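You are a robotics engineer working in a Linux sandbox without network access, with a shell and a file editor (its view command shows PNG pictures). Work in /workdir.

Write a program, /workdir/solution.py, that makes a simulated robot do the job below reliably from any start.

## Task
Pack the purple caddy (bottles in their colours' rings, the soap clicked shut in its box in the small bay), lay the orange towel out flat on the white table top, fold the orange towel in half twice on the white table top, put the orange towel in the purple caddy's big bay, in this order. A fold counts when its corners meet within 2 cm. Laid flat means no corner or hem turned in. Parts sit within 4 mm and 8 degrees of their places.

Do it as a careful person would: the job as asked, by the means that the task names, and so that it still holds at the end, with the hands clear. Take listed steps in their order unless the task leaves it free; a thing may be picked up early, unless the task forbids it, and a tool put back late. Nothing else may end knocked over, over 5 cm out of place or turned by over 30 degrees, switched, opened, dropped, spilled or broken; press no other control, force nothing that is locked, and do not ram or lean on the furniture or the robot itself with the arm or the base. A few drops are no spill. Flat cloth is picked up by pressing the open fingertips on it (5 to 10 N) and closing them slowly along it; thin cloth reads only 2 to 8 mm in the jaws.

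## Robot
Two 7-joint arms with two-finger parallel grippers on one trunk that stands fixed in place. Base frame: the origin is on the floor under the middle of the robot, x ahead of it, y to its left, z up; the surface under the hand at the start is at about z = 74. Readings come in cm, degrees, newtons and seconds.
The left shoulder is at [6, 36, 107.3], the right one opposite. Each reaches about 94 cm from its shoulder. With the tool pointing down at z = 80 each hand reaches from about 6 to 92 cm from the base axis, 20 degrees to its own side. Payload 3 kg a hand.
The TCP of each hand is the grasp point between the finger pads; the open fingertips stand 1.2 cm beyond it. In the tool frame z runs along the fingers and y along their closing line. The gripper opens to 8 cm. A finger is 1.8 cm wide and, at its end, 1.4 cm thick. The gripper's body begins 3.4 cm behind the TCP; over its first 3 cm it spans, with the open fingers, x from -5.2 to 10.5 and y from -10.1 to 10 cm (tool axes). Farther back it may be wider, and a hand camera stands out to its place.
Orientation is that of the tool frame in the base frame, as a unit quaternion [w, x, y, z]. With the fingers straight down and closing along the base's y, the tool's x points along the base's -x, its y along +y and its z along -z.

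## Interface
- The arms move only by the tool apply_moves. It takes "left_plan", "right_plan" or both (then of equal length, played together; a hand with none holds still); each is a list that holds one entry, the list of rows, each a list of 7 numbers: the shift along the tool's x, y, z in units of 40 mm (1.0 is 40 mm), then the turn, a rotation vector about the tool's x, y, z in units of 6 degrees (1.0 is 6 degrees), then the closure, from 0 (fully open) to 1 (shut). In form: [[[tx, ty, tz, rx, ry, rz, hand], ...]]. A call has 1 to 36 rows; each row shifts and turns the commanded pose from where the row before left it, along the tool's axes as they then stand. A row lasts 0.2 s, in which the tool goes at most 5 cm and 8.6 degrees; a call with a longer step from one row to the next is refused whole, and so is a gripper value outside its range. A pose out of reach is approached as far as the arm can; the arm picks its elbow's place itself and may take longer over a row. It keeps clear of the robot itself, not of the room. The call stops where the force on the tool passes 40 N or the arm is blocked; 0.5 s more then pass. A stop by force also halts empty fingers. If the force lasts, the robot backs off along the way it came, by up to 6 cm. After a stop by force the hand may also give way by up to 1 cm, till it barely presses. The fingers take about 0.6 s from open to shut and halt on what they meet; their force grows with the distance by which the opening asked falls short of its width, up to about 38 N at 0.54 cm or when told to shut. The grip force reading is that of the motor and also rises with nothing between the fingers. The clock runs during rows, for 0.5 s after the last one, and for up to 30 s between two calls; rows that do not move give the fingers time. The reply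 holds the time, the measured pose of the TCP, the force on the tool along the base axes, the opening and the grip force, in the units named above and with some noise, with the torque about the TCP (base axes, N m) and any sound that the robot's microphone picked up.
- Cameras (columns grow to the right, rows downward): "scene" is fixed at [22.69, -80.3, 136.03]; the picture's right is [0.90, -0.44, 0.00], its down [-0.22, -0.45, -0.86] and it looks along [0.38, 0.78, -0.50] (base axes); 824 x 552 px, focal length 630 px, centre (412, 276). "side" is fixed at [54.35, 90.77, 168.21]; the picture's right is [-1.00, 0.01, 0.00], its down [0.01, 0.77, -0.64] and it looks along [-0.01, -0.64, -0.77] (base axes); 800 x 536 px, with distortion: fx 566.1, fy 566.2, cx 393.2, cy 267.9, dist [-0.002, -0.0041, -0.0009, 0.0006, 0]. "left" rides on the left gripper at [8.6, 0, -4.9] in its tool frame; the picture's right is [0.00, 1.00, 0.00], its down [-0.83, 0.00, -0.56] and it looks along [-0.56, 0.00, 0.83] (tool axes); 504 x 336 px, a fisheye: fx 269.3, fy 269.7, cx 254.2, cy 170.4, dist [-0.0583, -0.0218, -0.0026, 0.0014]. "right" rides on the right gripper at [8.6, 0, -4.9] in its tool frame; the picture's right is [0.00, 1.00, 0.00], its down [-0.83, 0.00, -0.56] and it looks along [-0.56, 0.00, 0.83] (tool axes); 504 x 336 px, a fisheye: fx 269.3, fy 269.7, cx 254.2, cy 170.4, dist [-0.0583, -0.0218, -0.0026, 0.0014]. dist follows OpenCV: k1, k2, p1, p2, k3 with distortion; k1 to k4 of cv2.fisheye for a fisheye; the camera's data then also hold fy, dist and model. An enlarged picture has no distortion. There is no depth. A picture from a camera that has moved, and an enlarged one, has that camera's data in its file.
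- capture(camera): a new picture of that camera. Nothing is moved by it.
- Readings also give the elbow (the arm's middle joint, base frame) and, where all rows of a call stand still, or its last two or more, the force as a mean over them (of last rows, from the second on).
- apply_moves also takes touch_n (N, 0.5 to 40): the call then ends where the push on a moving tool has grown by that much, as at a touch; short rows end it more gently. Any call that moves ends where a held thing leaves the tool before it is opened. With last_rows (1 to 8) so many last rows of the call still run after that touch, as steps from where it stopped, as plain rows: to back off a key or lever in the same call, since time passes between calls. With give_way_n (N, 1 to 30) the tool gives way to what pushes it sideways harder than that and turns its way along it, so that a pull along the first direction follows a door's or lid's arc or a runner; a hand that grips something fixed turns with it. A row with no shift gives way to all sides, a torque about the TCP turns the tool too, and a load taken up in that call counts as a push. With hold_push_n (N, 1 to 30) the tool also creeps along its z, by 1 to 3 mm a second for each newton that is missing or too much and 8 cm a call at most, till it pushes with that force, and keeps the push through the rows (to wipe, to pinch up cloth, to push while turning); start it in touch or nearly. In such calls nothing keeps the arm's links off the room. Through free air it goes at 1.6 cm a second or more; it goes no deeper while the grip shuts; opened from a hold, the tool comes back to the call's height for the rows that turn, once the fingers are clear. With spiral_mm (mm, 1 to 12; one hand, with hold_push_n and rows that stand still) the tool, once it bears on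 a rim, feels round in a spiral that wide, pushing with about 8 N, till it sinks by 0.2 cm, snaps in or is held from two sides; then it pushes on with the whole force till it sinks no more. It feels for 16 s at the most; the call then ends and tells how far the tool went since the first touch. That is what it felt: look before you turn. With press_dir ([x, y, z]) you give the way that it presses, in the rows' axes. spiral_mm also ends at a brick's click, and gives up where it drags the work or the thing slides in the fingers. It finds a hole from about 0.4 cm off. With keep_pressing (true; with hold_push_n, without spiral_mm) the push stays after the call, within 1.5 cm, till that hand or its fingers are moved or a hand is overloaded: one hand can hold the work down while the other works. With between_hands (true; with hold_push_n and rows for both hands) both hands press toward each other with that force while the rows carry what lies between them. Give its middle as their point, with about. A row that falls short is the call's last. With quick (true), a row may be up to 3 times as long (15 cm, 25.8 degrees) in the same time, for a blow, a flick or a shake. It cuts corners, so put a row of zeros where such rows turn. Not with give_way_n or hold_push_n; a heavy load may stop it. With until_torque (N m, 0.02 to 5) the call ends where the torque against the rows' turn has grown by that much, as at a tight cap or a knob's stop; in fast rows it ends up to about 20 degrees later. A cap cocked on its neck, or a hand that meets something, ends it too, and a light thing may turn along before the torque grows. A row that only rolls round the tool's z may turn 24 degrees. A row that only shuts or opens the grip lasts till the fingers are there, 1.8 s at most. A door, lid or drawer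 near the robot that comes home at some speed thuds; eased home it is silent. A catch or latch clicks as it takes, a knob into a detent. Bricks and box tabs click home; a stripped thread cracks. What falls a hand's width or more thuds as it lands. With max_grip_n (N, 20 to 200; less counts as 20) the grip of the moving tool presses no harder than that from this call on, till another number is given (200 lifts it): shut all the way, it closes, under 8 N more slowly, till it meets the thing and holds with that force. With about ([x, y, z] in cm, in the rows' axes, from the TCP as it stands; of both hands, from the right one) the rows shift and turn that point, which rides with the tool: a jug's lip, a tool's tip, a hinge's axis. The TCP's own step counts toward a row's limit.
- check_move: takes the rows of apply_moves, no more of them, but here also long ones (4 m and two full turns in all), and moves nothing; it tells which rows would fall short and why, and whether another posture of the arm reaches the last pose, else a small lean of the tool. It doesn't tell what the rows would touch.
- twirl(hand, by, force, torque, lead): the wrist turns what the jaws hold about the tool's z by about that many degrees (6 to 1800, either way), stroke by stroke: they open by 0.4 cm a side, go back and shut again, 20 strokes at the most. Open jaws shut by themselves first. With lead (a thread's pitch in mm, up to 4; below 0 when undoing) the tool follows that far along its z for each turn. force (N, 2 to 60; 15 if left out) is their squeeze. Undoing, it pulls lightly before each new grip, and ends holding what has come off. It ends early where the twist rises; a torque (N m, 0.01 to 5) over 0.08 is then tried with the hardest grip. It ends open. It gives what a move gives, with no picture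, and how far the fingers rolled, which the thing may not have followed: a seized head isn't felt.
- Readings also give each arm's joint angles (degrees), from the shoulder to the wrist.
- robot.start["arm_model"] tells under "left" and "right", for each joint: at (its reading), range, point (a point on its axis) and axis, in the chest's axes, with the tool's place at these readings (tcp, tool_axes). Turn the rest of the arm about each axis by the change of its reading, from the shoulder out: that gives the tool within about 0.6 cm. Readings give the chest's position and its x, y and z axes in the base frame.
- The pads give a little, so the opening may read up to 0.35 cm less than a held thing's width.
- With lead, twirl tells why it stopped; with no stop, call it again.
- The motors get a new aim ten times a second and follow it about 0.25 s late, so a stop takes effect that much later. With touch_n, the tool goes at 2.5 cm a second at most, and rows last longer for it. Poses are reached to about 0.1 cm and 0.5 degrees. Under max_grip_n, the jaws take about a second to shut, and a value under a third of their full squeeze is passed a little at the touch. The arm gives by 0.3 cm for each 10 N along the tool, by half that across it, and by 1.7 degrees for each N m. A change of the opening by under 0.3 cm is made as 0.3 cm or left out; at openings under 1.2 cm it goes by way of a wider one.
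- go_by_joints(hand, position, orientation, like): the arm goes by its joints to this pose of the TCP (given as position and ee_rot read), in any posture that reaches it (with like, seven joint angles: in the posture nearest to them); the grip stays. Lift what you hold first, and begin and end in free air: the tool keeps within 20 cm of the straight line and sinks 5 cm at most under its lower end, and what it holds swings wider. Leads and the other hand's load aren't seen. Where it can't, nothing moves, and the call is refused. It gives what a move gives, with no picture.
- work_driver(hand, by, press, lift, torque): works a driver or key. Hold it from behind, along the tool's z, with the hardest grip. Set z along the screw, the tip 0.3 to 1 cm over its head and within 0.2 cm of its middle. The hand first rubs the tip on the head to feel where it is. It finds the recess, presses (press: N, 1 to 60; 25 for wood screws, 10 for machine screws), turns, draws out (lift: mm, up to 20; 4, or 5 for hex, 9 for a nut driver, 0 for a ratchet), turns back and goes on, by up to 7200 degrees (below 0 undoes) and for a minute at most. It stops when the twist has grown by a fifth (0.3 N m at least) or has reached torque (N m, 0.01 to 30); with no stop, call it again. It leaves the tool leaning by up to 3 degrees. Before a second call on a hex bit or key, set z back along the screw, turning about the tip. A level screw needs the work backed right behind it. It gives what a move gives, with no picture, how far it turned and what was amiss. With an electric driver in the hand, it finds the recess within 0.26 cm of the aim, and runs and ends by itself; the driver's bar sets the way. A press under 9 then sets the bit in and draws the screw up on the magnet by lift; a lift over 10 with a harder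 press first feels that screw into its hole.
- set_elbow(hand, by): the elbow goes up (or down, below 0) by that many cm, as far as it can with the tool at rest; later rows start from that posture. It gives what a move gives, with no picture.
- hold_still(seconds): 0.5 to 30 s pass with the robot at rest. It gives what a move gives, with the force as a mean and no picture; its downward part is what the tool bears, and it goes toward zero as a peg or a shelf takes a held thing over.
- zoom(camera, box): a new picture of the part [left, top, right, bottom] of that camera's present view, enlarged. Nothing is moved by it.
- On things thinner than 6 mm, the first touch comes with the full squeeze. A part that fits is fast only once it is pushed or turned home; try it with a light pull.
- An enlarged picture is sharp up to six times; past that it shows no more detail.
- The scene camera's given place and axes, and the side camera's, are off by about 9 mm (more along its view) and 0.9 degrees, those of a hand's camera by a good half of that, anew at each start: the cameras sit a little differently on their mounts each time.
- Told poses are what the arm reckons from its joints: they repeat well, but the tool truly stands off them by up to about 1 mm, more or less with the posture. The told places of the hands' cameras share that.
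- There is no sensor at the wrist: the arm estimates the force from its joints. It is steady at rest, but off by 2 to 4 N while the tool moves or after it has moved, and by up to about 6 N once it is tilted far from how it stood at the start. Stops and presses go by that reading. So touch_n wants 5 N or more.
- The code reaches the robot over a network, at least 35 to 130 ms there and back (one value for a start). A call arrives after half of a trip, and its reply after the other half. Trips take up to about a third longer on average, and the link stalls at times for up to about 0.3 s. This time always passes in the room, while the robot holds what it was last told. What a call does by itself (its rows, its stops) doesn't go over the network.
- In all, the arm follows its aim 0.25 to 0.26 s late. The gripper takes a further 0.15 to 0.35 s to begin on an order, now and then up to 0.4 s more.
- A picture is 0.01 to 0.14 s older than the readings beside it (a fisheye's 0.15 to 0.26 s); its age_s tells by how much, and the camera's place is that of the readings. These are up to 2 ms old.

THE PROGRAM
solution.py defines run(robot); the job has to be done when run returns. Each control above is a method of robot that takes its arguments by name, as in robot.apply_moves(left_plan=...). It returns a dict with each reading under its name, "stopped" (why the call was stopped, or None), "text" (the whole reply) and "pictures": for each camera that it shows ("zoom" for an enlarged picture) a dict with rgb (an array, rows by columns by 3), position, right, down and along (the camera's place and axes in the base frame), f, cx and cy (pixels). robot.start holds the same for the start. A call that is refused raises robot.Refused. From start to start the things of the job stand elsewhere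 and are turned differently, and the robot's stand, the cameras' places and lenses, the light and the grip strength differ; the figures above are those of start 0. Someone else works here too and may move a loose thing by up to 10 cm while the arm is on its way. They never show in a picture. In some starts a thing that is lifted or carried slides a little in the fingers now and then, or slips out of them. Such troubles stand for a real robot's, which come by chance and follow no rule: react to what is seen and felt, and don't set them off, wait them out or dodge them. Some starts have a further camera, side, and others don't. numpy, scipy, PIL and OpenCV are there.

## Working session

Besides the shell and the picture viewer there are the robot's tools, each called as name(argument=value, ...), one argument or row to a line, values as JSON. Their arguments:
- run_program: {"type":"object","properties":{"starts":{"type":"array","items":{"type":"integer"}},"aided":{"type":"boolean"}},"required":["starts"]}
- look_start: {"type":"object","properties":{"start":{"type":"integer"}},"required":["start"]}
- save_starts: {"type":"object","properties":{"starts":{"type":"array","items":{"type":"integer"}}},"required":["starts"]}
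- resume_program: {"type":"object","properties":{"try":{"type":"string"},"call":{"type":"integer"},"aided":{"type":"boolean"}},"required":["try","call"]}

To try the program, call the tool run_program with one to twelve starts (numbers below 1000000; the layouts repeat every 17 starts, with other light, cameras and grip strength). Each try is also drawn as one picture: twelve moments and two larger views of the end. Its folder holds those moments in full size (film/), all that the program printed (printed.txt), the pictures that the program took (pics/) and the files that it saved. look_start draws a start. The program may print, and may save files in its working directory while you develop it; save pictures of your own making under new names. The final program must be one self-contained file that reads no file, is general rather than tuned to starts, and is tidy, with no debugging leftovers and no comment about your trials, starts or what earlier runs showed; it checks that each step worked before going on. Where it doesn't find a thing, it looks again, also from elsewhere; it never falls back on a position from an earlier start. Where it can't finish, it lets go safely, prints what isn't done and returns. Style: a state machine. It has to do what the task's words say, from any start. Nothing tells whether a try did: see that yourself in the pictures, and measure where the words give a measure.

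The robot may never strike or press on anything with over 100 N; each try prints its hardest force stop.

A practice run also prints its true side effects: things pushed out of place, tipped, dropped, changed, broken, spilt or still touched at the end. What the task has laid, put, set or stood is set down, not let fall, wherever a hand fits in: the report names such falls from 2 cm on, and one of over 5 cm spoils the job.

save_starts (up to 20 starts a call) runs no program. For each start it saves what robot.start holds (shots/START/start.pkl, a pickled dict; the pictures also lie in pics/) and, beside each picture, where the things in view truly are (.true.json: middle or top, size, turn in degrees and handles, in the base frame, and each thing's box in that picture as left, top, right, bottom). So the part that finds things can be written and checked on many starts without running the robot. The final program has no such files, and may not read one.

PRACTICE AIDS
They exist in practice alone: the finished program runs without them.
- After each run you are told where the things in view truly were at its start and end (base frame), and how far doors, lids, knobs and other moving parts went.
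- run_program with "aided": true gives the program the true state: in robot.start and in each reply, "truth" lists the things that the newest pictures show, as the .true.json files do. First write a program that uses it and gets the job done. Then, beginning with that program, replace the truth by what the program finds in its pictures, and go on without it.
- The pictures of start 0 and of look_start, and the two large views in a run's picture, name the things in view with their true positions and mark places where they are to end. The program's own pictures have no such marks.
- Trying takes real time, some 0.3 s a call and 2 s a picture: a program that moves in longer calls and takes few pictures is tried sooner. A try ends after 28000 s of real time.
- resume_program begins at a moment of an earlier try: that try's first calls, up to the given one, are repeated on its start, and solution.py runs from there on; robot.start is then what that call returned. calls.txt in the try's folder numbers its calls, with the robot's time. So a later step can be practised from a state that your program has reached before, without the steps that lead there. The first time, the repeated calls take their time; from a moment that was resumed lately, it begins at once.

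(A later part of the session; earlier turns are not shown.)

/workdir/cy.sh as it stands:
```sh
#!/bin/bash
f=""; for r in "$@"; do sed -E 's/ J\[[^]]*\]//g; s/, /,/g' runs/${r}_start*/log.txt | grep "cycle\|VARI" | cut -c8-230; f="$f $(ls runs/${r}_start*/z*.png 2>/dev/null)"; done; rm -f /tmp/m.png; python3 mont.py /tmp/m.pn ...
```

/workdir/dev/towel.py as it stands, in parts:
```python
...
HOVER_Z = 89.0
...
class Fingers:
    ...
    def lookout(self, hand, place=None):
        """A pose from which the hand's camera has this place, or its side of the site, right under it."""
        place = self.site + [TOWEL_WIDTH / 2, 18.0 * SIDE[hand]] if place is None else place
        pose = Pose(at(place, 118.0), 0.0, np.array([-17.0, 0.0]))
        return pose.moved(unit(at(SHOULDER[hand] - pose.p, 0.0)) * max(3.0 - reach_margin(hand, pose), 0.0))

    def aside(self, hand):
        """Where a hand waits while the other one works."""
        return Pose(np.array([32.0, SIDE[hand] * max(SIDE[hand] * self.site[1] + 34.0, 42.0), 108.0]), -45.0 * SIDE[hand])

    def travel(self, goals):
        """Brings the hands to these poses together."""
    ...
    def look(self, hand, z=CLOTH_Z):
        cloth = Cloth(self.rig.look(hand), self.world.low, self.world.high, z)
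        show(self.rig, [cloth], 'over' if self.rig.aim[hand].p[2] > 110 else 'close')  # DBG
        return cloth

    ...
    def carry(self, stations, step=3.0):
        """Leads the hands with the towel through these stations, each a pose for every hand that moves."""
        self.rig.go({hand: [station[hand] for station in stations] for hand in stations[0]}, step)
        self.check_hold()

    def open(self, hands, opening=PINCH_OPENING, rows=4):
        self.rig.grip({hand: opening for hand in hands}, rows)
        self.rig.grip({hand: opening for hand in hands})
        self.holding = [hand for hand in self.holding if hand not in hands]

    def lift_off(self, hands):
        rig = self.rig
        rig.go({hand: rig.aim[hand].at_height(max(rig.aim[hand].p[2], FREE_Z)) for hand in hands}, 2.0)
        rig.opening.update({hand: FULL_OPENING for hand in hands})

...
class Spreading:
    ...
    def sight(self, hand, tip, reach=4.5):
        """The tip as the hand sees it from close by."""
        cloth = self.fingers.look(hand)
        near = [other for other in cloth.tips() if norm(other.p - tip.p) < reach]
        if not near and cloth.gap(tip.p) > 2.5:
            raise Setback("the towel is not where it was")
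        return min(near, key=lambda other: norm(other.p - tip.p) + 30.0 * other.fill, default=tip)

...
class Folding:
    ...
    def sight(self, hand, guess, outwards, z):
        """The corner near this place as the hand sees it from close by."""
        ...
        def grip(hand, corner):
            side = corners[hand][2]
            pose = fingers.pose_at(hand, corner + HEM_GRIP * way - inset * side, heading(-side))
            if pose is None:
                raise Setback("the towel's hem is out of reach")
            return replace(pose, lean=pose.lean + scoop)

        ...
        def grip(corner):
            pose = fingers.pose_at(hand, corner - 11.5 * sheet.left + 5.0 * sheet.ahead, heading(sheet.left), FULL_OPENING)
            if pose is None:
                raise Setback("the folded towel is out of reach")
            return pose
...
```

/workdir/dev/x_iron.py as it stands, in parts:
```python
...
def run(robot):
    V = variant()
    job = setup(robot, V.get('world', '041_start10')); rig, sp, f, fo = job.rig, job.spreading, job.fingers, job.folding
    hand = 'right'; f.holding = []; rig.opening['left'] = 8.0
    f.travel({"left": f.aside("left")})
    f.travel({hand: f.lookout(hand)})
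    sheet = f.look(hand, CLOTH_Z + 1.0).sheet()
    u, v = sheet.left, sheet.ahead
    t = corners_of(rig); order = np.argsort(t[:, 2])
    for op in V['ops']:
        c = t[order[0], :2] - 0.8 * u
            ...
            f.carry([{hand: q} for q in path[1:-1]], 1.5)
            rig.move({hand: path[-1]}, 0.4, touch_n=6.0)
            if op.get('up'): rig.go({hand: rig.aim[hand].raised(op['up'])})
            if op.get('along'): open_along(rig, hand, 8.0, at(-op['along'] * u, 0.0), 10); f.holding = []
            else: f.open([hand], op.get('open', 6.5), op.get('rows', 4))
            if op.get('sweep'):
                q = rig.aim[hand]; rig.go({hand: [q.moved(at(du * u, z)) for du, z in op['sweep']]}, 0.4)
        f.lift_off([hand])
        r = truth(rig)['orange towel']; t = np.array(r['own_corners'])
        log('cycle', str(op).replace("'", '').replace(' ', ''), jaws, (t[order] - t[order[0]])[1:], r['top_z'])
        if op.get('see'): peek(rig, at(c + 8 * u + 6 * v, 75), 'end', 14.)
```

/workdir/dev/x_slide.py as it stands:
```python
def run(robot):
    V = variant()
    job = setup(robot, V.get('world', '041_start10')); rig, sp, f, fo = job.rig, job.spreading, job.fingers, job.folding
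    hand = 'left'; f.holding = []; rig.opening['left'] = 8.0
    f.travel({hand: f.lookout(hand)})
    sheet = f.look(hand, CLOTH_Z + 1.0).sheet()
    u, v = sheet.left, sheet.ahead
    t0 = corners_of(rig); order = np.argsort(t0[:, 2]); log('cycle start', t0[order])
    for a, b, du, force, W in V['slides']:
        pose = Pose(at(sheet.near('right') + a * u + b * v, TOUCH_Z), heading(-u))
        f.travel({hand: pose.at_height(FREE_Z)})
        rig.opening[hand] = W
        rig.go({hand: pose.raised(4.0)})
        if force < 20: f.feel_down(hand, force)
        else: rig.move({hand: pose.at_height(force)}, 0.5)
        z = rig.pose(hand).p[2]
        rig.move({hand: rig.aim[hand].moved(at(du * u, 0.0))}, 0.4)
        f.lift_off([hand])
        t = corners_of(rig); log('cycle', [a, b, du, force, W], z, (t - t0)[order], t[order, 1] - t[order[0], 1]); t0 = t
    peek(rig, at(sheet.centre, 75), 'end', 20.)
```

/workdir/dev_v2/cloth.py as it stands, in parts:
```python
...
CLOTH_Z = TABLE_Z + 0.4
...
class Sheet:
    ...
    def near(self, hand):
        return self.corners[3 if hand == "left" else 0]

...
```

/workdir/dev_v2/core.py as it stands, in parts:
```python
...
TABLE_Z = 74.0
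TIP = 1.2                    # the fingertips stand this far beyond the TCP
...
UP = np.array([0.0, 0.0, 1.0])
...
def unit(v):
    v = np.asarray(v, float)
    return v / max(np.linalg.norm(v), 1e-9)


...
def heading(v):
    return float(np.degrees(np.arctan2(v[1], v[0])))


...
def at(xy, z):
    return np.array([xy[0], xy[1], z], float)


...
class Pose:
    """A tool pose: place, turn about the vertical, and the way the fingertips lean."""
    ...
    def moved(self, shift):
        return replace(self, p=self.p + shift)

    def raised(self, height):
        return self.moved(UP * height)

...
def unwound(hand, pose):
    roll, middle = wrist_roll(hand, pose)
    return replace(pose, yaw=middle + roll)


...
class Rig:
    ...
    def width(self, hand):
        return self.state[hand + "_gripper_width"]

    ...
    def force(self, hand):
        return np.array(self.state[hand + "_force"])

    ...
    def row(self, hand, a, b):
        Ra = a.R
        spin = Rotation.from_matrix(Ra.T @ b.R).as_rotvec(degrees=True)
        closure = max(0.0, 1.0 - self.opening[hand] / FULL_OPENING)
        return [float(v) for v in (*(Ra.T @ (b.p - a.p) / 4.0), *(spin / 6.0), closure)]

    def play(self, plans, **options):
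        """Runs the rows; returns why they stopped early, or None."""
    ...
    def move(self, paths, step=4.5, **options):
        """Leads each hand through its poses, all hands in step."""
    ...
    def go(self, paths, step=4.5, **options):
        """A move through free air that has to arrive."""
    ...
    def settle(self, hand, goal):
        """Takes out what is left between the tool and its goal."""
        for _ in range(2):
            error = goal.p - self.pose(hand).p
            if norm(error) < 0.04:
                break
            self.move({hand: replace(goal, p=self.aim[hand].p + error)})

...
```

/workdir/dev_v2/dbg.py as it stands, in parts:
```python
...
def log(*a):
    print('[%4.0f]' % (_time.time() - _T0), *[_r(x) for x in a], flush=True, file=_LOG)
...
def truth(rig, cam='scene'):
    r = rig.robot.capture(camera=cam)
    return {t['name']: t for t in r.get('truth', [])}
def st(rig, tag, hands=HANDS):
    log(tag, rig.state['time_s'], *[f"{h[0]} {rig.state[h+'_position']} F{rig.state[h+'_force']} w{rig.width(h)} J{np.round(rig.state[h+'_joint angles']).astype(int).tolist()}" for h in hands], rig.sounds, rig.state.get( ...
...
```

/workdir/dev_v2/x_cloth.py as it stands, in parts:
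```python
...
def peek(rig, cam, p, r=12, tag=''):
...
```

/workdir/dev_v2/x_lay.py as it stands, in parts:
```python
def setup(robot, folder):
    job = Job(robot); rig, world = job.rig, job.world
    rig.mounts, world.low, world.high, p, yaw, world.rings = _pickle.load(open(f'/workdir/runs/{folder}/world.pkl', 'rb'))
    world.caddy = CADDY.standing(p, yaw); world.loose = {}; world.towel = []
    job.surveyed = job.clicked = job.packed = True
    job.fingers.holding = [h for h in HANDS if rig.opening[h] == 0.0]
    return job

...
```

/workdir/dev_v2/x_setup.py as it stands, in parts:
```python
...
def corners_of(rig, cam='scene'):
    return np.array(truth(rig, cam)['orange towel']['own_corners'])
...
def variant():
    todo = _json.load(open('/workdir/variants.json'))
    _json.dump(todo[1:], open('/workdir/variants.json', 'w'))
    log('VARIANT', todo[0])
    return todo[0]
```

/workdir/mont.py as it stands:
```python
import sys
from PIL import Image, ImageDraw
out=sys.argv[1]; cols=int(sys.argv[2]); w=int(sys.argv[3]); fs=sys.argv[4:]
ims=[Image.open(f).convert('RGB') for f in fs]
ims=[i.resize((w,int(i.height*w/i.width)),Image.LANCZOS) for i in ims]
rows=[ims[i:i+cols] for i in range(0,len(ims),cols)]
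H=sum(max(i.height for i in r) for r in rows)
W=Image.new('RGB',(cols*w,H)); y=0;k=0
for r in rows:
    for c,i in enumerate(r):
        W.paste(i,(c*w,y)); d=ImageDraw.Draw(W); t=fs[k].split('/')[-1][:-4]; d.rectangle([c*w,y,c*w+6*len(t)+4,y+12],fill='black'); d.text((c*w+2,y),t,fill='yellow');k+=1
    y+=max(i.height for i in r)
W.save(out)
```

```bash
cd /workdir; cat dev/view.py; cat build.sh
```

```text
# ---------------------------------------------------------------- pictures

# colour: middle hue, spread of hue, least saturation
COLOURS = {"orange": (27, 11, 0.36), "pink": (333, 23, 0.17), "yellow": (52, 13, 0.22),
           "purple": (257, 25, 0.17), "green": (170, 22, 0.25), "red": (3, 12, 0.38)}


class View:
    """One picture with its camera. `mount` corrects the camera's told place and axes;
    `opening` is that of the fingers which stand in a hand's picture."""

    def __init__(self, picture, mount=np.zeros(6), opening=None):
        self.opening = opening
        self.focal = np.array([picture["f"], picture.get("fy", picture["f"])], float)
        self.centre = np.array([picture["cx"], picture["cy"]], float)
        self.fisheye = np.array(picture["dist"][:4]) if picture.get("model") == "fisheye" else None
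        axes = np.array([picture["right"], picture["down"], picture["along"]], float).T
        self.told = np.array(picture["position"], float), Rotation.from_matrix(axes).as_matrix()
        self.remount(mount)
        smooth = cv2.GaussianBlur(picture["rgb"].astype(np.float32), (0, 0), 0.7)
        self.rgb = smooth / self.tint(picture["rgb"]).astype(np.float32)

    def remount(self, mount):
        self.p = self.told[0] + self.told[1] @ mount[:3]
        self.R = self.told[1] @ turn(mount[3:])

    @staticmethod
    def tint(rgb):
        """The colour cast of the picture's bright greys, which are mostly the table."""
        pixels = cv2.blur(rgb, (5, 5))[::3, ::3].reshape(-1, 3).astype(float)
        top = pixels.max(axis=1)
        grey = pixels[(np.ptp(pixels, axis=1) < 0.22 * top) & (top < 250) & (top > 40)]
        if len(grey) < 50:
            return np.ones(3)
        grey = grey[grey.sum(axis=1) >= np.median(grey.sum(axis=1))]
        return np.median(grey / grey.mean(axis=1, keepdims=True), axis=0)

    def local(self, points):
        return (np.asarray(points, float) - self.p) @ self.R

    def project(self, points):
        """The pixels of these points of the room, and which of them are in sight."""
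        local = self.local(points)
        slopes = local[..., :2] / np.maximum(local[..., 2:], 1e-3)
        seen = local[..., 2] > 1.0
        if self.opening is not None:
            between_fingers = (abs(slopes[..., 0]) < (self.opening - 1.2) / 19.0) & (slopes[..., 1] < 0.5)
            seen &= between_fingers | (slopes[..., 1] < 0.28)
        if self.fisheye is not None:
            radius = np.maximum(np.linalg.norm(slopes, axis=-1, keepdims=True), 1e-9)
            angle = np.arctan(radius)
            slopes = slopes / radius * angle * np.polyval(np.r_[self.fisheye[::-1], 1.0], angle ** 2)
            seen &= angle[..., 0] < 1.0
        pixels = slopes * self.focal + self.centre
        return pixels, seen & ((pixels > 1.0) & (pixels < np.array(self.rgb.shape[1::-1]) - 2.0)).all(axis=-1)


class Chart:
    """What one view shows of a plane, laid out as a grid of cells between two corners."""

    def __init__(self, view, low, high, cell=0.2, origin=UP * TABLE_Z, axes=np.eye(3)):
        self.view, self.low, self.cell, self.origin, self.axes = view, np.array(low, float), cell, origin, axes
        x, y = np.meshgrid(np.arange(low[0], high[0], cell), np.arange(low[1], high[1], cell), indexing="ij")
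        self.xy = np.stack([x, y], axis=-1)
        pixels, self.seen = view.project(self.points(self.xy))
        self.seen[[0, -1]] = self.seen[:, [0, -1]] = False
        self.rgb = cv2.remap(view.rgb, pixels.clip(-9.0, 9999.0).astype(np.float32), None, cv2.INTER_LINEAR)
        self.hue, self.saturation, self.brightness = cv2.split(cv2.cvtColor(self.rgb, cv2.COLOR_RGB2HSV))

    @staticmethod
    def facing(view, centre, radius):
        """The chart round a point, square to the line of sight."""
        back = unit(view.p - centre)
        across = unit(np.cross(view.R[:, 1], back))
        cell = max(norm(view.p - centre) / view.focal[0] / 1.3, radius / 250.0)
        return Chart(view, [-radius] * 2, [radius] * 2, cell, centre, np.array([across, np.cross(back, across), back]))

    def points(self, xy):
        return self.origin + xy @ self.axes[:2]

    def cast(self, points):
        """Where these points of the room show on the chart."""
        eye, rays = self.axes @ (self.view.p - self.origin), (points - self.view.p) @ self.axes.T
        return eye[:2] - rays[..., :2] * eye[2] / np.minimum(rays[..., 2:], -0.1)

    def disc(self, radius):
        size = 2 * max(1, int(round(radius / self.cell))) + 1
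        return cv2.getStructuringElement(cv2.MORPH_ELLIPSE, (size, size))

    def grown(self, mask, radius):
        """The mask with its border moved out by that radius, and by one cell at least."""
        distance = cv2.distanceTransform((~mask).astype(np.uint8), cv2.DIST_L2, cv2.DIST_MASK_PRECISE)
        return distance <= max(1.2, radius / self.cell)

    def mask(self, colour, speck=0.2):
        middle, spread, least = COLOURS[colour]
        mask = (abs(wrap(self.hue - middle)) < spread) & (self.saturation > least) & (self.brightness > 15)
        return self.grown(~self.grown(~(mask & self.seen), speck), speck)

    def parts(self, mask, gap, least):
        """The mask's parts of at least that area, largest first; gaps up to that width are bridged."""
        labels, count = ndimage.label(self.grown(mask, gap / 2))
        areas = np.bincount(labels[mask], minlength=count + 1) * self.cell ** 2
        return [mask & (labels == k) for k in np.argsort(-areas) if k and areas[k] >= least]

    def cells(self, xy):
        index = np.round((np.asarray(xy) - self.low) / self.cell).astype(int)
        return tuple(np.moveaxis(index.clip(0, np.array(self.seen.shape) - 1), -1, 0))

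    def border(self, mask):
        contours, _ = cv2.findContours(mask.astype(np.uint8), cv2.RETR_EXTERNAL, cv2.CHAIN_APPROX_NONE)
        return np.concatenate(contours)[:, 0, ::-1] * self.cell + self.low

    def inside(self, xy):
        """The cells within the convex hull of these points of the chart."""
        corners = np.round((xy - self.low) / self.cell).clip(-3e4, 3e4).astype(np.int32)[:, ::-1]
        mask = np.zeros(self.seen.shape, np.uint8)
        return cv2.fillConvexPoly(mask, cv2.convexHull(np.ascontiguousarray(corners)), 1) > 0


BEARINGS = direction(np.arange(0.0, 360.0, 7.5))


class Outline:
    """A patch of a chart as the planes through the camera that touch it, one for each bearing.
    Bearings where the patch is cut off, or where the body `cover` may hide it, are left out."""

    def __init__(self, chart, mask, cover=None):
        self.view = chart.view
        border = chart.border(mask)
        reach = border @ BEARINGS
        cut = chart.grown(~chart.seen, 0.25 + chart.cell)[chart.cells(border)]
        extent = reach.max(axis=0)
        whole = reach[cut].max(axis=0, initial=-np.inf) < extent - 0.3
        self.whole = whole.mean()
        if cover is not None:
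            whole &= (chart.cast(cover) @ BEARINGS).max(axis=0) < extent - 0.3
        bearings = BEARINGS.T[whole]
        tips = border[reach.argmax(axis=0)[whole]] + 0.4 * chart.cell * bearings
        normals = np.cross(chart.points(tips) - self.view.p, bearings @ [[0, 1], [-1, 0]] @ chart.axes[:2])
        self.normals = normals / np.linalg.norm(normals, axis=1, keepdims=True) @ self.view.R
        self.weight = 20.0 / max(20.0, norm(chart.origin - self.view.p))

    def misfit(self, points):
        """By how much the body with these points passes the outline, weighted for distance."""
        return self.weight * (self.view.local(points) @ self.normals.T).max(axis=0)
#!/bin/bash
# usage: build.sh part...   (development build with logging)
cd /workdir; f=""; for p in "$@"; do f="$f dev/$p.py"; done
cat $f > solution.py && python3 -m py_compile solution.py && wc -l solution.py
```

```bash
cd /workdir; ls runs/072_start10 runs/072_start10/pics | head -30; tail -60 runs/072_start10/calls.txt | cut -c1-200 | head -40
```

```text
runs/072_start10:
calls.txt
film
film.png
log.txt
pics
printed.txt
solution.py
t01_over.png
t02_over.png
z01.png
z02.png
z03.png
z04.png

runs/072_start10/pics:
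404_scene.json
404_scene.png
410_right.json
410_right.png
411_scene.json
411_scene.png
419_zoom.json
419_zoom.png
422_zoom.json
422_zoom.png
425_zoom.json
425_zoom.png
426_scene.json
426_scene.png
339 666.6 s zoom
340 668.3 s apply_moves
341 668.3 s capture
342 668.5 s zoom
343 670.1 s apply_moves
344 670.1 s capture
345 670.3 s zoom
346 671.9 s apply_moves
347 672.0 s capture
348 672.1 s zoom
349 674.3 s apply_moves
350 674.3 s capture
351 674.5 s zoom
352 674.6 s capture
353 680.7 s apply_moves
354 682.4 s go_by_joints
355 685.6 s apply_moves
356 687.0 s go_by_joints
357 688.1 s hold_still
358 688.1 s capture
359 688.5 s capture
360 694.6 s apply_moves
361 696.0 s go_by_joints
362 697.2 s apply_moves
363 700.3 s apply_moves
364 701.0 s apply_moves
365 704.6 s apply_moves
366 707.1 s apply_moves
367 707.2 s zoom
368 712.4 s apply_moves
369 714.0 s hold_still
370 714.1 s zoom
371 721.1 s apply_moves
372 723.6 s apply_moves
373 723.7 s zoom
374 723.8 s capture
375 730.2 s apply_moves
376 731.0 s apply_moves
377 733.1 s apply_moves
378 733.2 s zoom
```

```bash
cd /workdir; cat > dev/x_scoop.py <<'EOF'

def scoop_pose(foot, u, yaw, w, rise, most=25.0):
    lean = min(np.degrees(np.arcsin(rise / (w + 1.4))), most)
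    c, s = np.cos(np.radians(lean)), np.sin(np.radians(lean))
    return Pose(foot + (w / 2 + 1.4) * at(c * u, s) - TIP * at(s * u, -c), yaw, lean * u)

def glide(rig, hand, steps, tag, chunk=99):
    for k in range(0, len(steps), chunk):
        plan = []
        for pose, w in steps[k:k + chunk]:
            rig.opening[hand] = w
            plan.append(rig.row(hand, rig.aim[hand], pose)); rig.aim[hand] = unwound(hand, pose)
        stopped = rig.play({hand: plan})
        log('  ', tag, 'aim', rig.aim[hand].p, 'w', w, 'is', rig.pose(hand).p, rig.pose(hand).lean, rig.width(hand), rig.force(hand), rig.state[hand + '_ft_torque'], stopped)
        if stopped: rig.aim[hand] = rig.pose(hand); return stopped

def run(robot):
    V = variant()
    job = setup(robot, V.get('world', '041_start10')); rig, sp, f, fo = job.rig, job.spreading, job.fingers, job.folding
    hand = 'right'; f.holding = []; rig.opening['left'] = 8.0
    f.travel({"left": f.aside("left")})
    t = corners_of(rig); order = np.argsort(t[:, 2])
    log('cycle start', (t[order] - t[order[0]])[1:])
    for op in V['ops']:
        op = {**V.get('all', {}), **op}
        f.travel({hand: f.lookout(hand)})
        sheet = f.look(hand, CLOTH_Z + 1.0).sheet()
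        u, v = sheet.left, sheet.ahead; yaw = heading(v)
        W, rise, b = op.get('W', 8.0), op.get('rise', 1.3), op.get('b', 6.8)
        f.travel({hand: Pose(at(sheet.near('right') + 3 * u + b * v, HOVER_Z), yaw)})
        c = fo.sight(hand, sheet.near('right'), (-u, -v), CLOTH_Z + 0.7)
        log('   seen - true', (c - t[order, :2]) @ u)
        foot = at(c + b * v - (1.4 + op.get('gap', 0.7)) * u, TABLE_Z + op.get('zout', 0.05))
        first = scoop_pose(foot, u, yaw, W, rise)
        rig.opening[hand] = W
        rig.go({hand: first.raised(3.0)}); rig.settle(hand, first.raised(3.0))
        first = replace(first, p=rig.aim[hand].p - 3 * UP); foot = foot + first.p - scoop_pose(foot, u, yaw, W, rise).p
        stopped = rig.move({hand: first}, 0.4); st(rig, f'pressed {stopped}', [hand])
        ws = np.linspace(W, 1.4, op.get('rows', 16) + 1)[1:]
        drift = op.get('drift', 0.0)
        steps = [(scoop_pose(foot + at(drift * (W - w) * u, 0), u, yaw, w, rise, op.get('most', 25.0)), w) for w in ws]
        glide(rig, hand, steps, 'close', op.get('chunk', 99))
        rig.grip({hand: 0.0}); f.holding = [hand]; st(rig, 'pinched', [hand])
        jaws = rig.width(hand); p0 = rig.aim[hand].p[:2] + op.get('back', 2.0) * u
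        see = (lambda tag: peek(rig, at(p0 + 5 * u, (rig.aim[hand].p[2] + 74) / 2), tag, 13.0 if rig.aim[hand].p[2] < 85 else 22.)) if op.get('see') else (lambda tag: None)
        see('pinched')
        if op.get('peek'):
            rig.go({hand: Pose(rig.aim[hand].p + 5 * UP, yaw)}, 1.5); rig.look(hand); see('raised')
        path = [Pose(at(p0 + du * u, TABLE_Z + z), yaw, op.get('lean2', 0.0) * u * (z < 10)) for du, z in op.get('path', [[21,27],[21,23],[18,21.5],[1.5,6.0],[0,3]])]
        f.carry([{hand: path[0]}], 2.0)
        f.carry([{hand: q} for q in path[1:-1]], 1.5)
        rig.move({hand: path[-1]}, 0.4, touch_n=6.0); st(rig, 'down', [hand]); see('down')
        if op.get('up'): rig.go({hand: rig.aim[hand].raised(op['up'])})
        a, w0 = rig.aim[hand], rig.width(hand)
        steps = [(a.moved(at(-op.get('along', 0.5) * (w - w0) * u, 0)), w) for w in np.linspace(w0, op.get('open', 8.0), op.get('orows', 10) + 1)[1:]]
        glide(rig, hand, steps, 'open'); f.holding = []
        if op.get('sweep'):
            q = rig.aim[hand]; rig.go({hand: [q.moved(at(du * u, z)) for du, z in op['sweep']]}, 0.4)
        f.lift_off([hand]); see('end')
        r = truth(rig)['orange towel']; t = np.array(r['own_corners'])
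        log('cycle', str(op).replace("'", '').replace(' ', ''), jaws, (t[order] - t[order[0]])[1:], r['top_z'])
        if np.ptp(t[:, :2], axis=0).max() > 3.5: break
EOF
./build.sh core view things plan world hands survey packing cloth towel dbg job x_setup x_scoop
echo '[{"ops":[{"chunk":2,"see":1,"peek":1},{"see":0}]}]' > variants.json
```

```text
2467 solution.py
```

resume_program(
  try="059_start10",
  call=352,
  aided=true,
)

```text
start 10: the program ran to its end; ended at 760 s after 51 calls; force stops 0; side effects: none; picture: runs/077_start10/film.png
truly, at the start (base frame, cm): soap box middle [36.3, 16.4, 75.8], turned 89.0 degrees; soap bar middle [48.9, 10.4, 75.7], turned -120.0 degrees; shampoo bottle middle [27.6, 19.6, 79.5], turned 165.0 degrees; rinse bottle middle [61.0, 9.2, 79.5], turned -73.0 degrees; soap box lid middle [33.1, 4.7, 75.3], turned -167.0 degrees; orange towel middle [50.8, -20.5, 76.6], its own corners [[43.9, -11.3, 74.8], [51.8, -19.5, 74.3], [60.9, -31.7, 74.3], [45.8, -13.0, 78.8]], 22% lying open; white table top top [58.5, -17.5, 74.0], turned -90.0 degrees; purple caddy's big bay top [51.4, -50.0, 74.5], turned -90.0 degrees; bath caddy middle [48.0, -50.0, 76.9], turned -90.0 degrees; floor fan vanes middle [58.8, 51.9, 99.0], turned to 0.0 degrees (shut 0.0, open 180.0)
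truly, at the end (base frame, cm): soap box middle [31.8, -45.1, 76.3], turned -96.0 degrees; shampoo bottle middle [31.1, -52.9, 80.0], turned 150.0 degrees; rinse bottle middle [30.3, -59.3, 80.0], turned -158.0 degrees; soap box lid middle [31.8, -45.1, 78.9], turned 84.0 degrees; orange towel middle [54.3, -24.1, 75.6], its own corners [[50.1, -33.9, 74.3], [49.7, -34.4, 77.4], [49.0, -32.1, 74.4], [49.5, -33.7, 74.7]], 24% lying open; white table top top [58.5, -17.5, 74.0], turned -90.0 degrees; purple caddy's big bay top [50.9, -53.2, 74.5], turned -96.0 degrees; bath caddy middle [47.6, -52.9, 76.9], turned -96.0 degrees; floor fan vanes middle [58.8, 51.9, 99.0], turned to 0.0 degrees (shut 0.0, open 180.0)
truly, parts that move: floor fan vanes turns from 0 (shut) to 180 (open) degrees: 0 at the start, 0 to 0 on the way, 0 at the end
```

```bash
cd /workdir; sed -E 's/ J\[[^]]*\]//g; s/, /,/g' runs/077_start*/log.txt | grep -v "^\[ *[0-9]*\] *cloth" | cut -c1-250; python3 mont.py /tmp/m.png 4 400 runs/077_start10/z*.png
```

```text
[   0] VARIANT {'ops': [{'chunk': 2,'see': 1,'peek': 1},{'see': 0}]}
[  14] cycle start [[-0.3,-0.4,0.6],[0.1,-1.2,1.1],[0.6,0.0,1.7]]
[  28]    corner right [47.83,-25.49] [47.76,-25.37]
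[  28]    TRUE  [[48.2,-26.4,75.4],[48.7,-25.2,76.0],[48.1,-25.2,74.3],[47.8,-25.6,74.9]] 0.26 78.3
[  28]    seen - true [-0.16,0.23,1.05,-0.13]
[  35] pressed None 697.4 r [54.49,-21.96,76.26] F[-1.0,0.1,7.0] w7.96  None
[  43]    close aim [54.45,-22.44,75.99] w 7.17 is [54.48,-22.37,76.22] [-0.41,8.6] 6.94 [1.1,-0.1,5.0] [0.03,0.13,-0.02] None
[  50]    close aim [54.46,-22.88,76.0] w 6.35 is [54.46,-22.8,76.13] [-0.32,9.75] 6.2 [2.1,3.5,1.5] [-0.13,0.24,-0.02] None
[  54]    close aim [54.48,-23.32,76.01] w 5.53 is [54.52,-23.25,76.1] [-0.47,11.01] 5.42 [-1.4,4.3,2.3] [-0.21,0.06,-0.17] None
[  60]    close aim [54.5,-23.78,76.02] w 4.7 is [54.54,-23.76,76.14] [-0.52,12.5] 4.49 [-0.1,2.1,2.6] [-0.07,0.12,-0.17] None
[  64]    close aim [54.52,-24.24,76.04] w 3.88 is [54.55,-24.14,76.16] [-0.68,14.35] 3.82 [0.1,2.0,2.5] [-0.07,0.03,-0.12] None
[  68]    close aim [54.54,-24.74,76.05] w 3.05 is [54.56,-24.6,76.2] [-0.49,16.9] 2.89 [1.4,1.6,1.0] [-0.1,0.08,-0.21] stopped in row 2 (right hand): the held thing left the tool; the commanded pose is now the measured one
[  75] pinched 706.1 r [54.69,-24.63,76.46] F[1.9,2.1,9.2] w1.52  None
[  77] pinched [31.99,42.0,107.97] [[50.0,-28.2,75.3],[49.5,-27.0,79.0],[49.6,-27.3,75.1],[49.4,-27.9,75.6]]
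[  89] raised [31.99,42.0,107.96] [[49.6,-28.1,81.0],[49.2,-26.1,84.3],[49.2,-27.4,80.7],[49.1,-27.8,81.4]]
[ 127] down 720.4 r [54.55,-22.43,77.46] F[0.5,1.2,3.1] w1.4  stopped in row 9 (right hand): the force on the tool changed by as much as was asked; the 
[ 128] down [31.99,42.01,107.96] [[49.6,-25.9,77.2],[49.1,-23.9,80.6],[49.2,-25.2,76.9],[49.0,-25.6,77.6]]
[ 135]    open aim [54.69,-25.73,77.46] w 8.0 is [54.66,-25.75,77.32] [-0.12,0.23] 8.0 [0.6,0.7,0.0] [-0.28,0.16,-0.08] None
[ 138] end [32.0,42.0,107.96] [[49.6,-31.6,75.2],[49.0,-29.7,76.0],[48.8,-29.6,74.3],[49.0,-30.6,74.9]]
[ 139] cycle {chunk:2,see:1,peek:1} 1.52 [[0.2,-1.0,0.6],[0.8,-2.0,0.9],[0.2,-0.1,1.7]] 77.5
[ 146]    corner right [48.55,-30.16] [48.55,-30.04]
[ 146]    TRUE  [[49.6,-31.6,75.2],[49.0,-29.7,76.0],[48.8,-29.6,74.3],[49.0,-30.6,74.9]] 0.26 77.5
[ 146]    seen - true [-0.41,0.61,1.68,-0.28]
[ 151] pressed None 739.2 r [55.02,-26.07,76.25] F[-1.1,1.5,5.0] w8.0  None
[ 162]    close aim [55.52,-29.83,76.23] w 1.4 is [55.51,-29.69,76.3] [-3.25,24.09] 1.76 [0.3,3.2,4.9] [-0.37,0.17,-0.03] None
[ 165] pinched 744.2 r [55.51,-29.7,76.29] F[0.6,2.0,6.2] w1.52  None
[ 198] down 755.5 r [55.25,-27.79,76.95] F[-0.4,2.9,3.2] w1.44  None
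[ 204]    open aim [55.69,-31.1,77.0] w 8.0 is [55.67,-31.08,76.9] [0.34,0.14] 8.0 [-0.6,0.5,0.5] [0.04,-0.06,0.13] None
[ 207] cycle {see:0} 1.52 [[0.5,-1.6,0.3],[1.1,-1.8,-0.1],[0.7,-2.3,3.0]] 78.5
```

View /tmp/m.png

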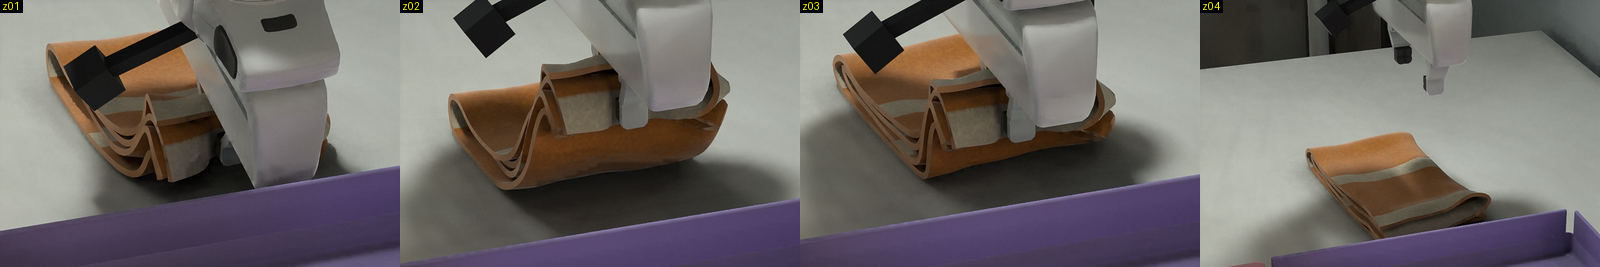

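```bash
cd /workdir; ls runs/077_start10/pics/*right.png; python3 mont.py /tmp/m2.png 3 504 runs/077_start10/pics/*right.png
```

```text
runs/077_start10/pics/411_right.png
runs/077_start10/pics/415_right.png
runs/077_start10/pics/428_right.png
runs/077_start10/pics/441_right.png
runs/077_start10/pics/444_right.png
```

View /tmp/m2.png

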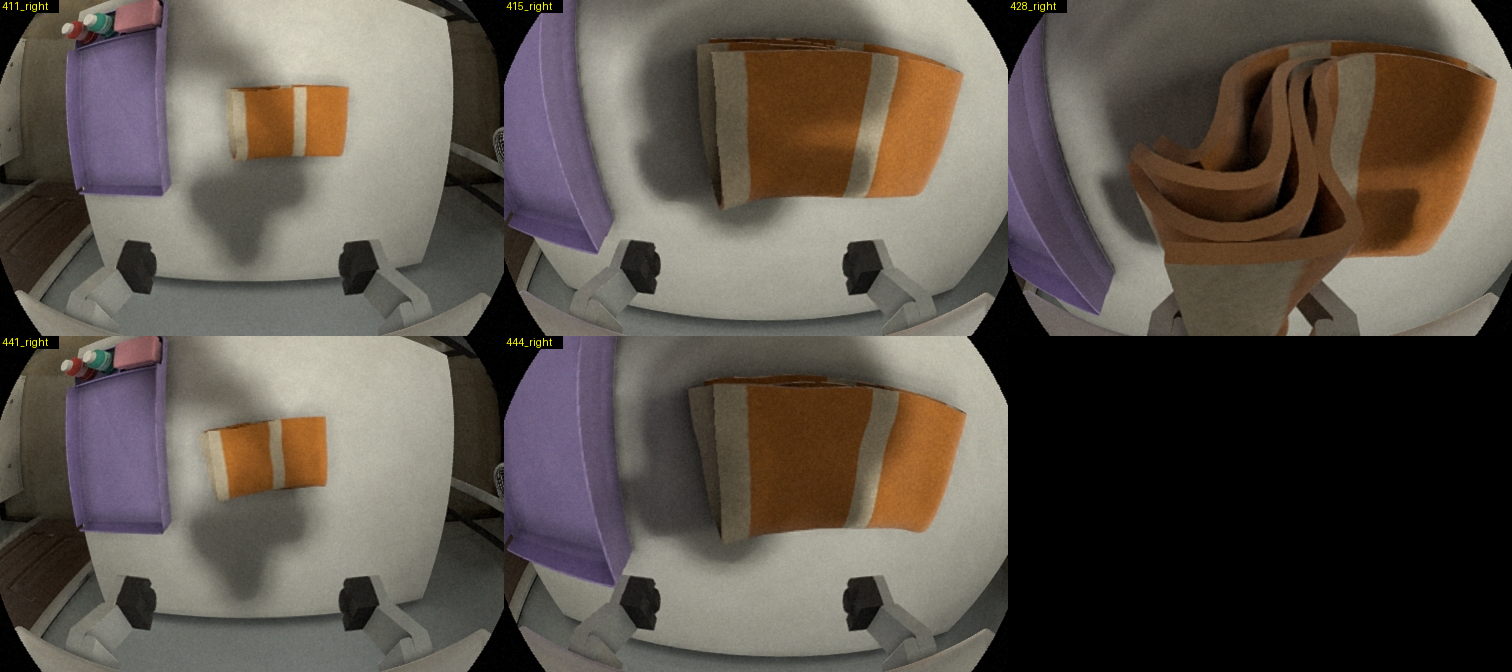

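```bash
cd /workdir; python3 - <<'EOF'
s=open('dev/x_scoop.py').read()
s=s[:s.index('def run(robot):')]+'''
def run(robot):
    V = variant()
    job = setup(robot, V.get('world', '041_start10')); rig, sp, f, fo = job.rig, job.spreading, job.fingers, job.folding
    hand = 'right'; f.holding = []; rig.opening['left'] = 8.0
    f.travel({"left": f.aside("left")})
    t = corners_of(rig); order = np.argsort(t[:, 2])
    log('cycle start', (t[order] - t[order[0]])[1:])
    for op in V['ops']:
        op = {**V.get('all', {}), **op}
        f.travel({hand: f.lookout(hand)})
        sheet = f.look(hand, CLOTH_Z + 1.0).sheet()
        u, v = sheet.left, sheet.ahead
        n, m = (u, v) if op.get('edge', 'end') == 'end' else (v, u)
        yaw = heading(m)
        W, rise, b = op.get('W', 8.0), op.get('rise', 1.3), op.get('b', 6.8)
        f.travel({hand: Pose(at(sheet.near('right') + 3 * n + b * m, HOVER_Z), yaw)})
        c = fo.sight(hand, sheet.near('right'), (-u, -v), CLOTH_Z + 0.7)
        log('   seen - true', (c - t[order, :2]) @ n)
        foot = at(c + b * m - (1.4 + op.get('gap', 0.7)) * n, TABLE_Z + op.get('zout', 0.05))
        first = scoop_pose(foot, n, yaw, W, rise)
        rig.opening[hand] = W
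        rig.go({hand: first.raised(3.0)})
        stopped = rig.move({hand: first}, 0.4); st(rig, f'pressed {stopped}', [hand])
        ws = np.linspace(W, 1.4, op.get('rows', 16) + 1)[1:]
        steps = [(scoop_pose(foot, n, yaw, w, rise, op.get('most', 25.0)), w) for w in ws]
        glide(rig, hand, steps, 'close', op.get('chunk', 99))
        rig.grip({hand: 0.0}); f.holding = [hand]; st(rig, 'pinched', [hand])
        jaws = rig.width(hand); p0 = rig.aim[hand].p[:2] + op.get('back', 6.0) * n + op.get('away', 0.0) * u
        d = op.get('d', [1, 0]); d = unit(d[0] * u + d[1] * v); L = op.get('L', 21.0)
        see = (lambda tag: peek(rig, at(p0 + 7 * d, (rig.aim[hand].p[2] + 74) / 2), tag, 15.0 if rig.aim[hand].p[2] < 85 else 26.)) if op.get('see') else (lambda tag: None)
        path = [Pose(at(p0 + du * d, TABLE_Z + z), yaw) for du, z in [[L, L + 6], [L, L + 2], [L - 3, L + 0.5], [1.5, 6.0], [0, 3]]]
        if op.get('lift', 1):
            f.carry([{hand: path[0]}], 2.5); see('hang')
            f.carry([{hand: q} for q in path[1:-1]], 1.5)
        else:
            f.carry([{hand: path[-1].raised(1.0)}], 0.7)
        rig.move({hand: path[-1]}, 0.4, touch_n=6.0); st(rig, 'down', [hand]); see('down')
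        if op.get('up'): rig.go({hand: rig.aim[hand].raised(op['up'])})
        a, w0 = rig.aim[hand], rig.width(hand)
        steps = [(a.moved(at(-op.get('along', 0.5) * (w - w0) * n, 0)), w) for w in np.linspace(w0, op.get('open', 8.0), op.get('orows', 10) + 1)[1:]]
        glide(rig, hand, steps, 'open'); f.holding = []
        f.lift_off([hand]); see('end')
        r = truth(rig)['orange towel']; t = np.array(r['own_corners'])
        log('cycle', str(op).replace("'", '').replace(' ', ''), jaws, (t[order] - t[order[0]])[1:], r['top_z'], r['lies_open'])
        if np.ptp(t[:, :2], axis=0).max() > 3.5: break
'''
open('dev/x_scoop.py','w').write(s)
EOF
./build.sh core view things plan world hands survey packing cloth towel dbg job x_setup x_scoop
echo '[{"all":{"edge":"side"},"ops":[{"b":5.5,"d":[6,3.5],"L":20,"see":1,"away":5},{"b":5.5,"d":[6,3.5],"L":20}]},
{"all":{"edge":"side"},"ops":[{"b":3,"d":[8.5,3.5],"L":22,"see":1,"away":5},{"b":3,"d":[8.5,3.5],"L":22}]},
{"all":{"edge":"end"},"ops":[{"lift":0,"back":10,"see":1},{"lift":0,"along":0,"back":4},{"lift":0,"along":-0.5,"back":0}]}]' > variants.json
```

```text
2467 solution.py
```

resume_program(
  try="059_start10",
  call=352,
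  aided=true,
)

```text
start 10: the program ran to its end; ended at 721 s after 24 calls; force stops 0; side effects: none; picture: runs/078_start10/film.png
truly, at the start (base frame, cm): soap box middle [36.3, 16.4, 75.8], turned 89.0 degrees; soap bar middle [48.9, 10.4, 75.7], turned -120.0 degrees; shampoo bottle middle [27.6, 19.6, 79.5], turned 165.0 degrees; rinse bottle middle [61.0, 9.2, 79.5], turned -73.0 degrees; soap box lid middle [33.1, 4.7, 75.3], turned -167.0 degrees; orange towel middle [50.8, -20.5, 76.6], its own corners [[43.9, -11.3, 74.8], [51.8, -19.5, 74.3], [60.9, -31.7, 74.3], [45.8, -13.0, 78.8]], 22% lying open; white table top top [58.5, -17.5, 74.0], turned -90.0 degrees; purple caddy's big bay top [51.4, -50.0, 74.5], turned -90.0 degrees; bath caddy middle [48.0, -50.0, 76.9], turned -90.0 degrees; floor fan vanes middle [58.8, 51.9, 99.0], turned to 0.0 degrees (shut 0.0, open 180.0)
truly, at the end (base frame, cm): soap box middle [31.6, -43.8, 76.3], turned -90.0 degrees; shampoo bottle middle [31.7, -51.7, 80.0], turned 156.0 degrees; rinse bottle middle [31.5, -58.2, 80.0], turned -152.0 degrees; soap box lid middle [31.6, -43.8, 78.9], turned 90.0 degrees; orange towel middle [53.5, -9.6, 75.7], its own corners [[47.0, -20.3, 75.0], [46.9, -19.0, 76.5], [50.9, -19.3, 74.3], [46.8, -19.7, 74.6]], 25% lying open; white table top top [58.5, -17.5, 74.0], turned -90.0 degrees; purple caddy's big bay top [51.4, -50.0, 74.5], turned -90.0 degrees; floor fan vanes middle [58.8, 51.9, 99.0], turned to 0.0 degrees (shut 0.0, open 180.0); bath caddy middle [48.0, -50.0, 76.9], turned -90.0 degrees
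truly, parts that move: floor fan vanes turns from 0 (shut) to 180 (open) degrees: 0 at the start, 0 to 0 on the way, 0 at the end
```

resume_program(
  try="059_start10",
  call=352,
  aided=true,
)

```text
start 10: the program ran to its end; ended at 761 s after 41 calls; force stops 0; side effects: none; picture: runs/079_start10/film.png
truly, at the start (base frame, cm): soap box middle [36.3, 16.4, 75.8], turned 89.0 degrees; soap bar middle [48.9, 10.4, 75.7], turned -120.0 degrees; shampoo bottle middle [27.6, 19.6, 79.5], turned 165.0 degrees; rinse bottle middle [61.0, 9.2, 79.5], turned -73.0 degrees; soap box lid middle [33.1, 4.7, 75.3], turned -167.0 degrees; orange towel middle [50.8, -20.5, 76.6], its own corners [[43.9, -11.3, 74.8], [51.8, -19.5, 74.3], [60.9, -31.7, 74.3], [45.8, -13.0, 78.8]], 22% lying open; white table top top [58.5, -17.5, 74.0], turned -90.0 degrees; purple caddy's big bay top [51.4, -50.0, 74.5], turned -90.0 degrees; bath caddy middle [48.0, -50.0, 76.9], turned -90.0 degrees; floor fan vanes middle [58.8, 51.9, 99.0], turned to 0.0 degrees (shut 0.0, open 180.0)
truly, at the end (base frame, cm): soap box middle [31.6, -43.8, 76.3], turned -90.0 degrees; shampoo bottle middle [31.7, -51.7, 80.0], turned 156.0 degrees; rinse bottle middle [31.5, -58.2, 80.0], turned -152.0 degrees; soap box lid middle [31.6, -43.8, 78.9], turned 90.0 degrees; orange towel middle [53.6, -10.3, 76.0], its own corners [[46.0, -19.8, 76.2], [46.4, -18.8, 77.7], [46.2, -18.1, 74.8], [45.8, -19.3, 75.7]], 24% lying open; white table top top [58.5, -17.5, 74.0], turned -90.0 degrees; purple caddy's big bay top [51.4, -50.0, 74.5], turned -90.0 degrees; floor fan vanes middle [58.8, 51.9, 99.0], turned to 0.0 degrees (shut 0.0, open 180.0); bath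 caddy middle [48.0, -50.0, 76.9], turned -90.0 degrees
truly, parts that move: floor fan vanes turns from 0 (shut) to 180 (open) degrees: 0 at the start, 0 to 0 on the way, 0 at the end
```

resume_program(
  try="059_start10",
  call=352,
  aided=true,
)

```text
start 10: the program ran to its end; ended at 765 s after 52 calls; force stops 0; side effects: none; picture: runs/080_start10/film.png
truly, at the start (base frame, cm): soap box middle [36.3, 16.4, 75.8], turned 89.0 degrees; soap bar middle [48.9, 10.4, 75.7], turned -120.0 degrees; shampoo bottle middle [27.6, 19.6, 79.5], turned 165.0 degrees; rinse bottle middle [61.0, 9.2, 79.5], turned -73.0 degrees; soap box lid middle [33.1, 4.7, 75.3], turned -167.0 degrees; orange towel middle [50.8, -20.5, 76.6], its own corners [[43.9, -11.3, 74.8], [51.8, -19.5, 74.3], [60.9, -31.7, 74.3], [45.8, -13.0, 78.8]], 22% lying open; white table top top [58.5, -17.5, 74.0], turned -90.0 degrees; purple caddy's big bay top [51.4, -50.0, 74.5], turned -90.0 degrees; bath caddy middle [48.0, -50.0, 76.9], turned -90.0 degrees; floor fan vanes middle [58.8, 51.9, 99.0], turned to 0.0 degrees (shut 0.0, open 180.0)
truly, at the end (base frame, cm): soap box middle [31.6, -43.8, 76.3], turned -90.0 degrees; shampoo bottle middle [31.7, -51.7, 80.0], turned 156.0 degrees; rinse bottle middle [31.5, -58.2, 80.0], turned -152.0 degrees; soap box lid middle [31.6, -43.8, 78.9], turned 90.0 degrees; orange towel middle [53.0, -15.4, 75.3], its own corners [[51.8, -28.8, 74.4], [51.2, -26.6, 76.0], [50.1, -26.7, 74.3], [50.5, -27.6, 74.7]], 26% lying open; white table top top [58.5, -17.5, 74.0], turned -90.0 degrees; purple caddy's big bay top [51.4, -50.0, 74.5], turned -90.0 degrees; floor fan vanes middle [58.8, 51.9,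 99.0], turned to 0.0 degrees (shut 0.0, open 180.0); bath caddy middle [48.0, -50.0, 76.9], turned -90.0 degrees
truly, parts that move: floor fan vanes turns from 0 (shut) to 180 (open) degrees: 0 at the start, 0 to 0 on the way, 0 at the end
```

```bash
cd /workdir; ./cy.sh 078 079 080;  python3 mont.py /tmp/m.png 3 500 runs/07[89]_start10/z*.png runs/080_start10/z*.png
```

```text
VARIANT {'all': {'edge': 'side'},'ops': [{'b': 5.5,'d': [6,3.5],'L': 20,'see': 1,'away': 5},{'b': 5.5,'d': [6,3.5],'L': 20}]}
cycle start [[-0.3,-0.4,0.6],[0.1,-1.2,1.1],[0.6,0.0,1.7]]
cycle {edge:side,b:5.5,d:[6,3.5],L:20,see:1,away:5} 1.72 [[-4.1,-0.4,0.3],[-3.9,-1.0,0.7],[-4.0,0.3,2.2]] 78.4 0.25
VARIANT {'all': {'edge': 'side'},'ops': [{'b': 3,'d': [8.5,3.5],'L': 22,'see': 1,'away': 5},{'b': 3,'d': [8.5,3.5],'L': 22}]}
cycle start [[-0.3,-0.4,0.6],[0.1,-1.2,1.1],[0.6,0.0,1.7]]
cycle {edge:side,b:3,d:[8.5,3.5],L:22,see:1,away:5} 1.36 [[-0.5,-0.3,0.5],[-0.3,-0.6,1.0],[-0.4,0.6,2.4]] 77.9 0.25
cycle {edge:side,b:3,d:[8.5,3.5],L:22} 1.52 [[-0.4,-1.2,0.9],[-0.2,-1.7,1.4],[0.2,-0.7,2.9]] 79.8 0.24
VARIANT {'all': {'edge': 'end'},'ops': [{'lift': 0,'back': 10,'see': 1},{'lift': 0,'along': 0,'back': 4},{'lift': 0,'along': -0.5,'back': 0}]}
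cycle start [[-0.3,-0.4,0.6],[0.1,-1.2,1.1],[0.6,0.0,1.7]]
cycle {edge:end,lift:0,back:10,see:1} 1.4 [[-0.5,-0.3,0.7],[0.2,-1.4,0.3],[0.4,0.1,2.3]] 78.2 0.26
cycle {edge:end,lift:0,along:0,back:4} 1.48 [[0.1,-0.9,0.6],[1.0,-2.0,0.7],[0.6,0.0,1.7]] 77.9 0.27
cycle {edge:end,lift:0,along:-0.5,back:0} 1.52 [[0.4,-0.9,0.4],[1.7,-2.1,0.1],[1.1,0.1,1.7]] 78.1 0.26
```

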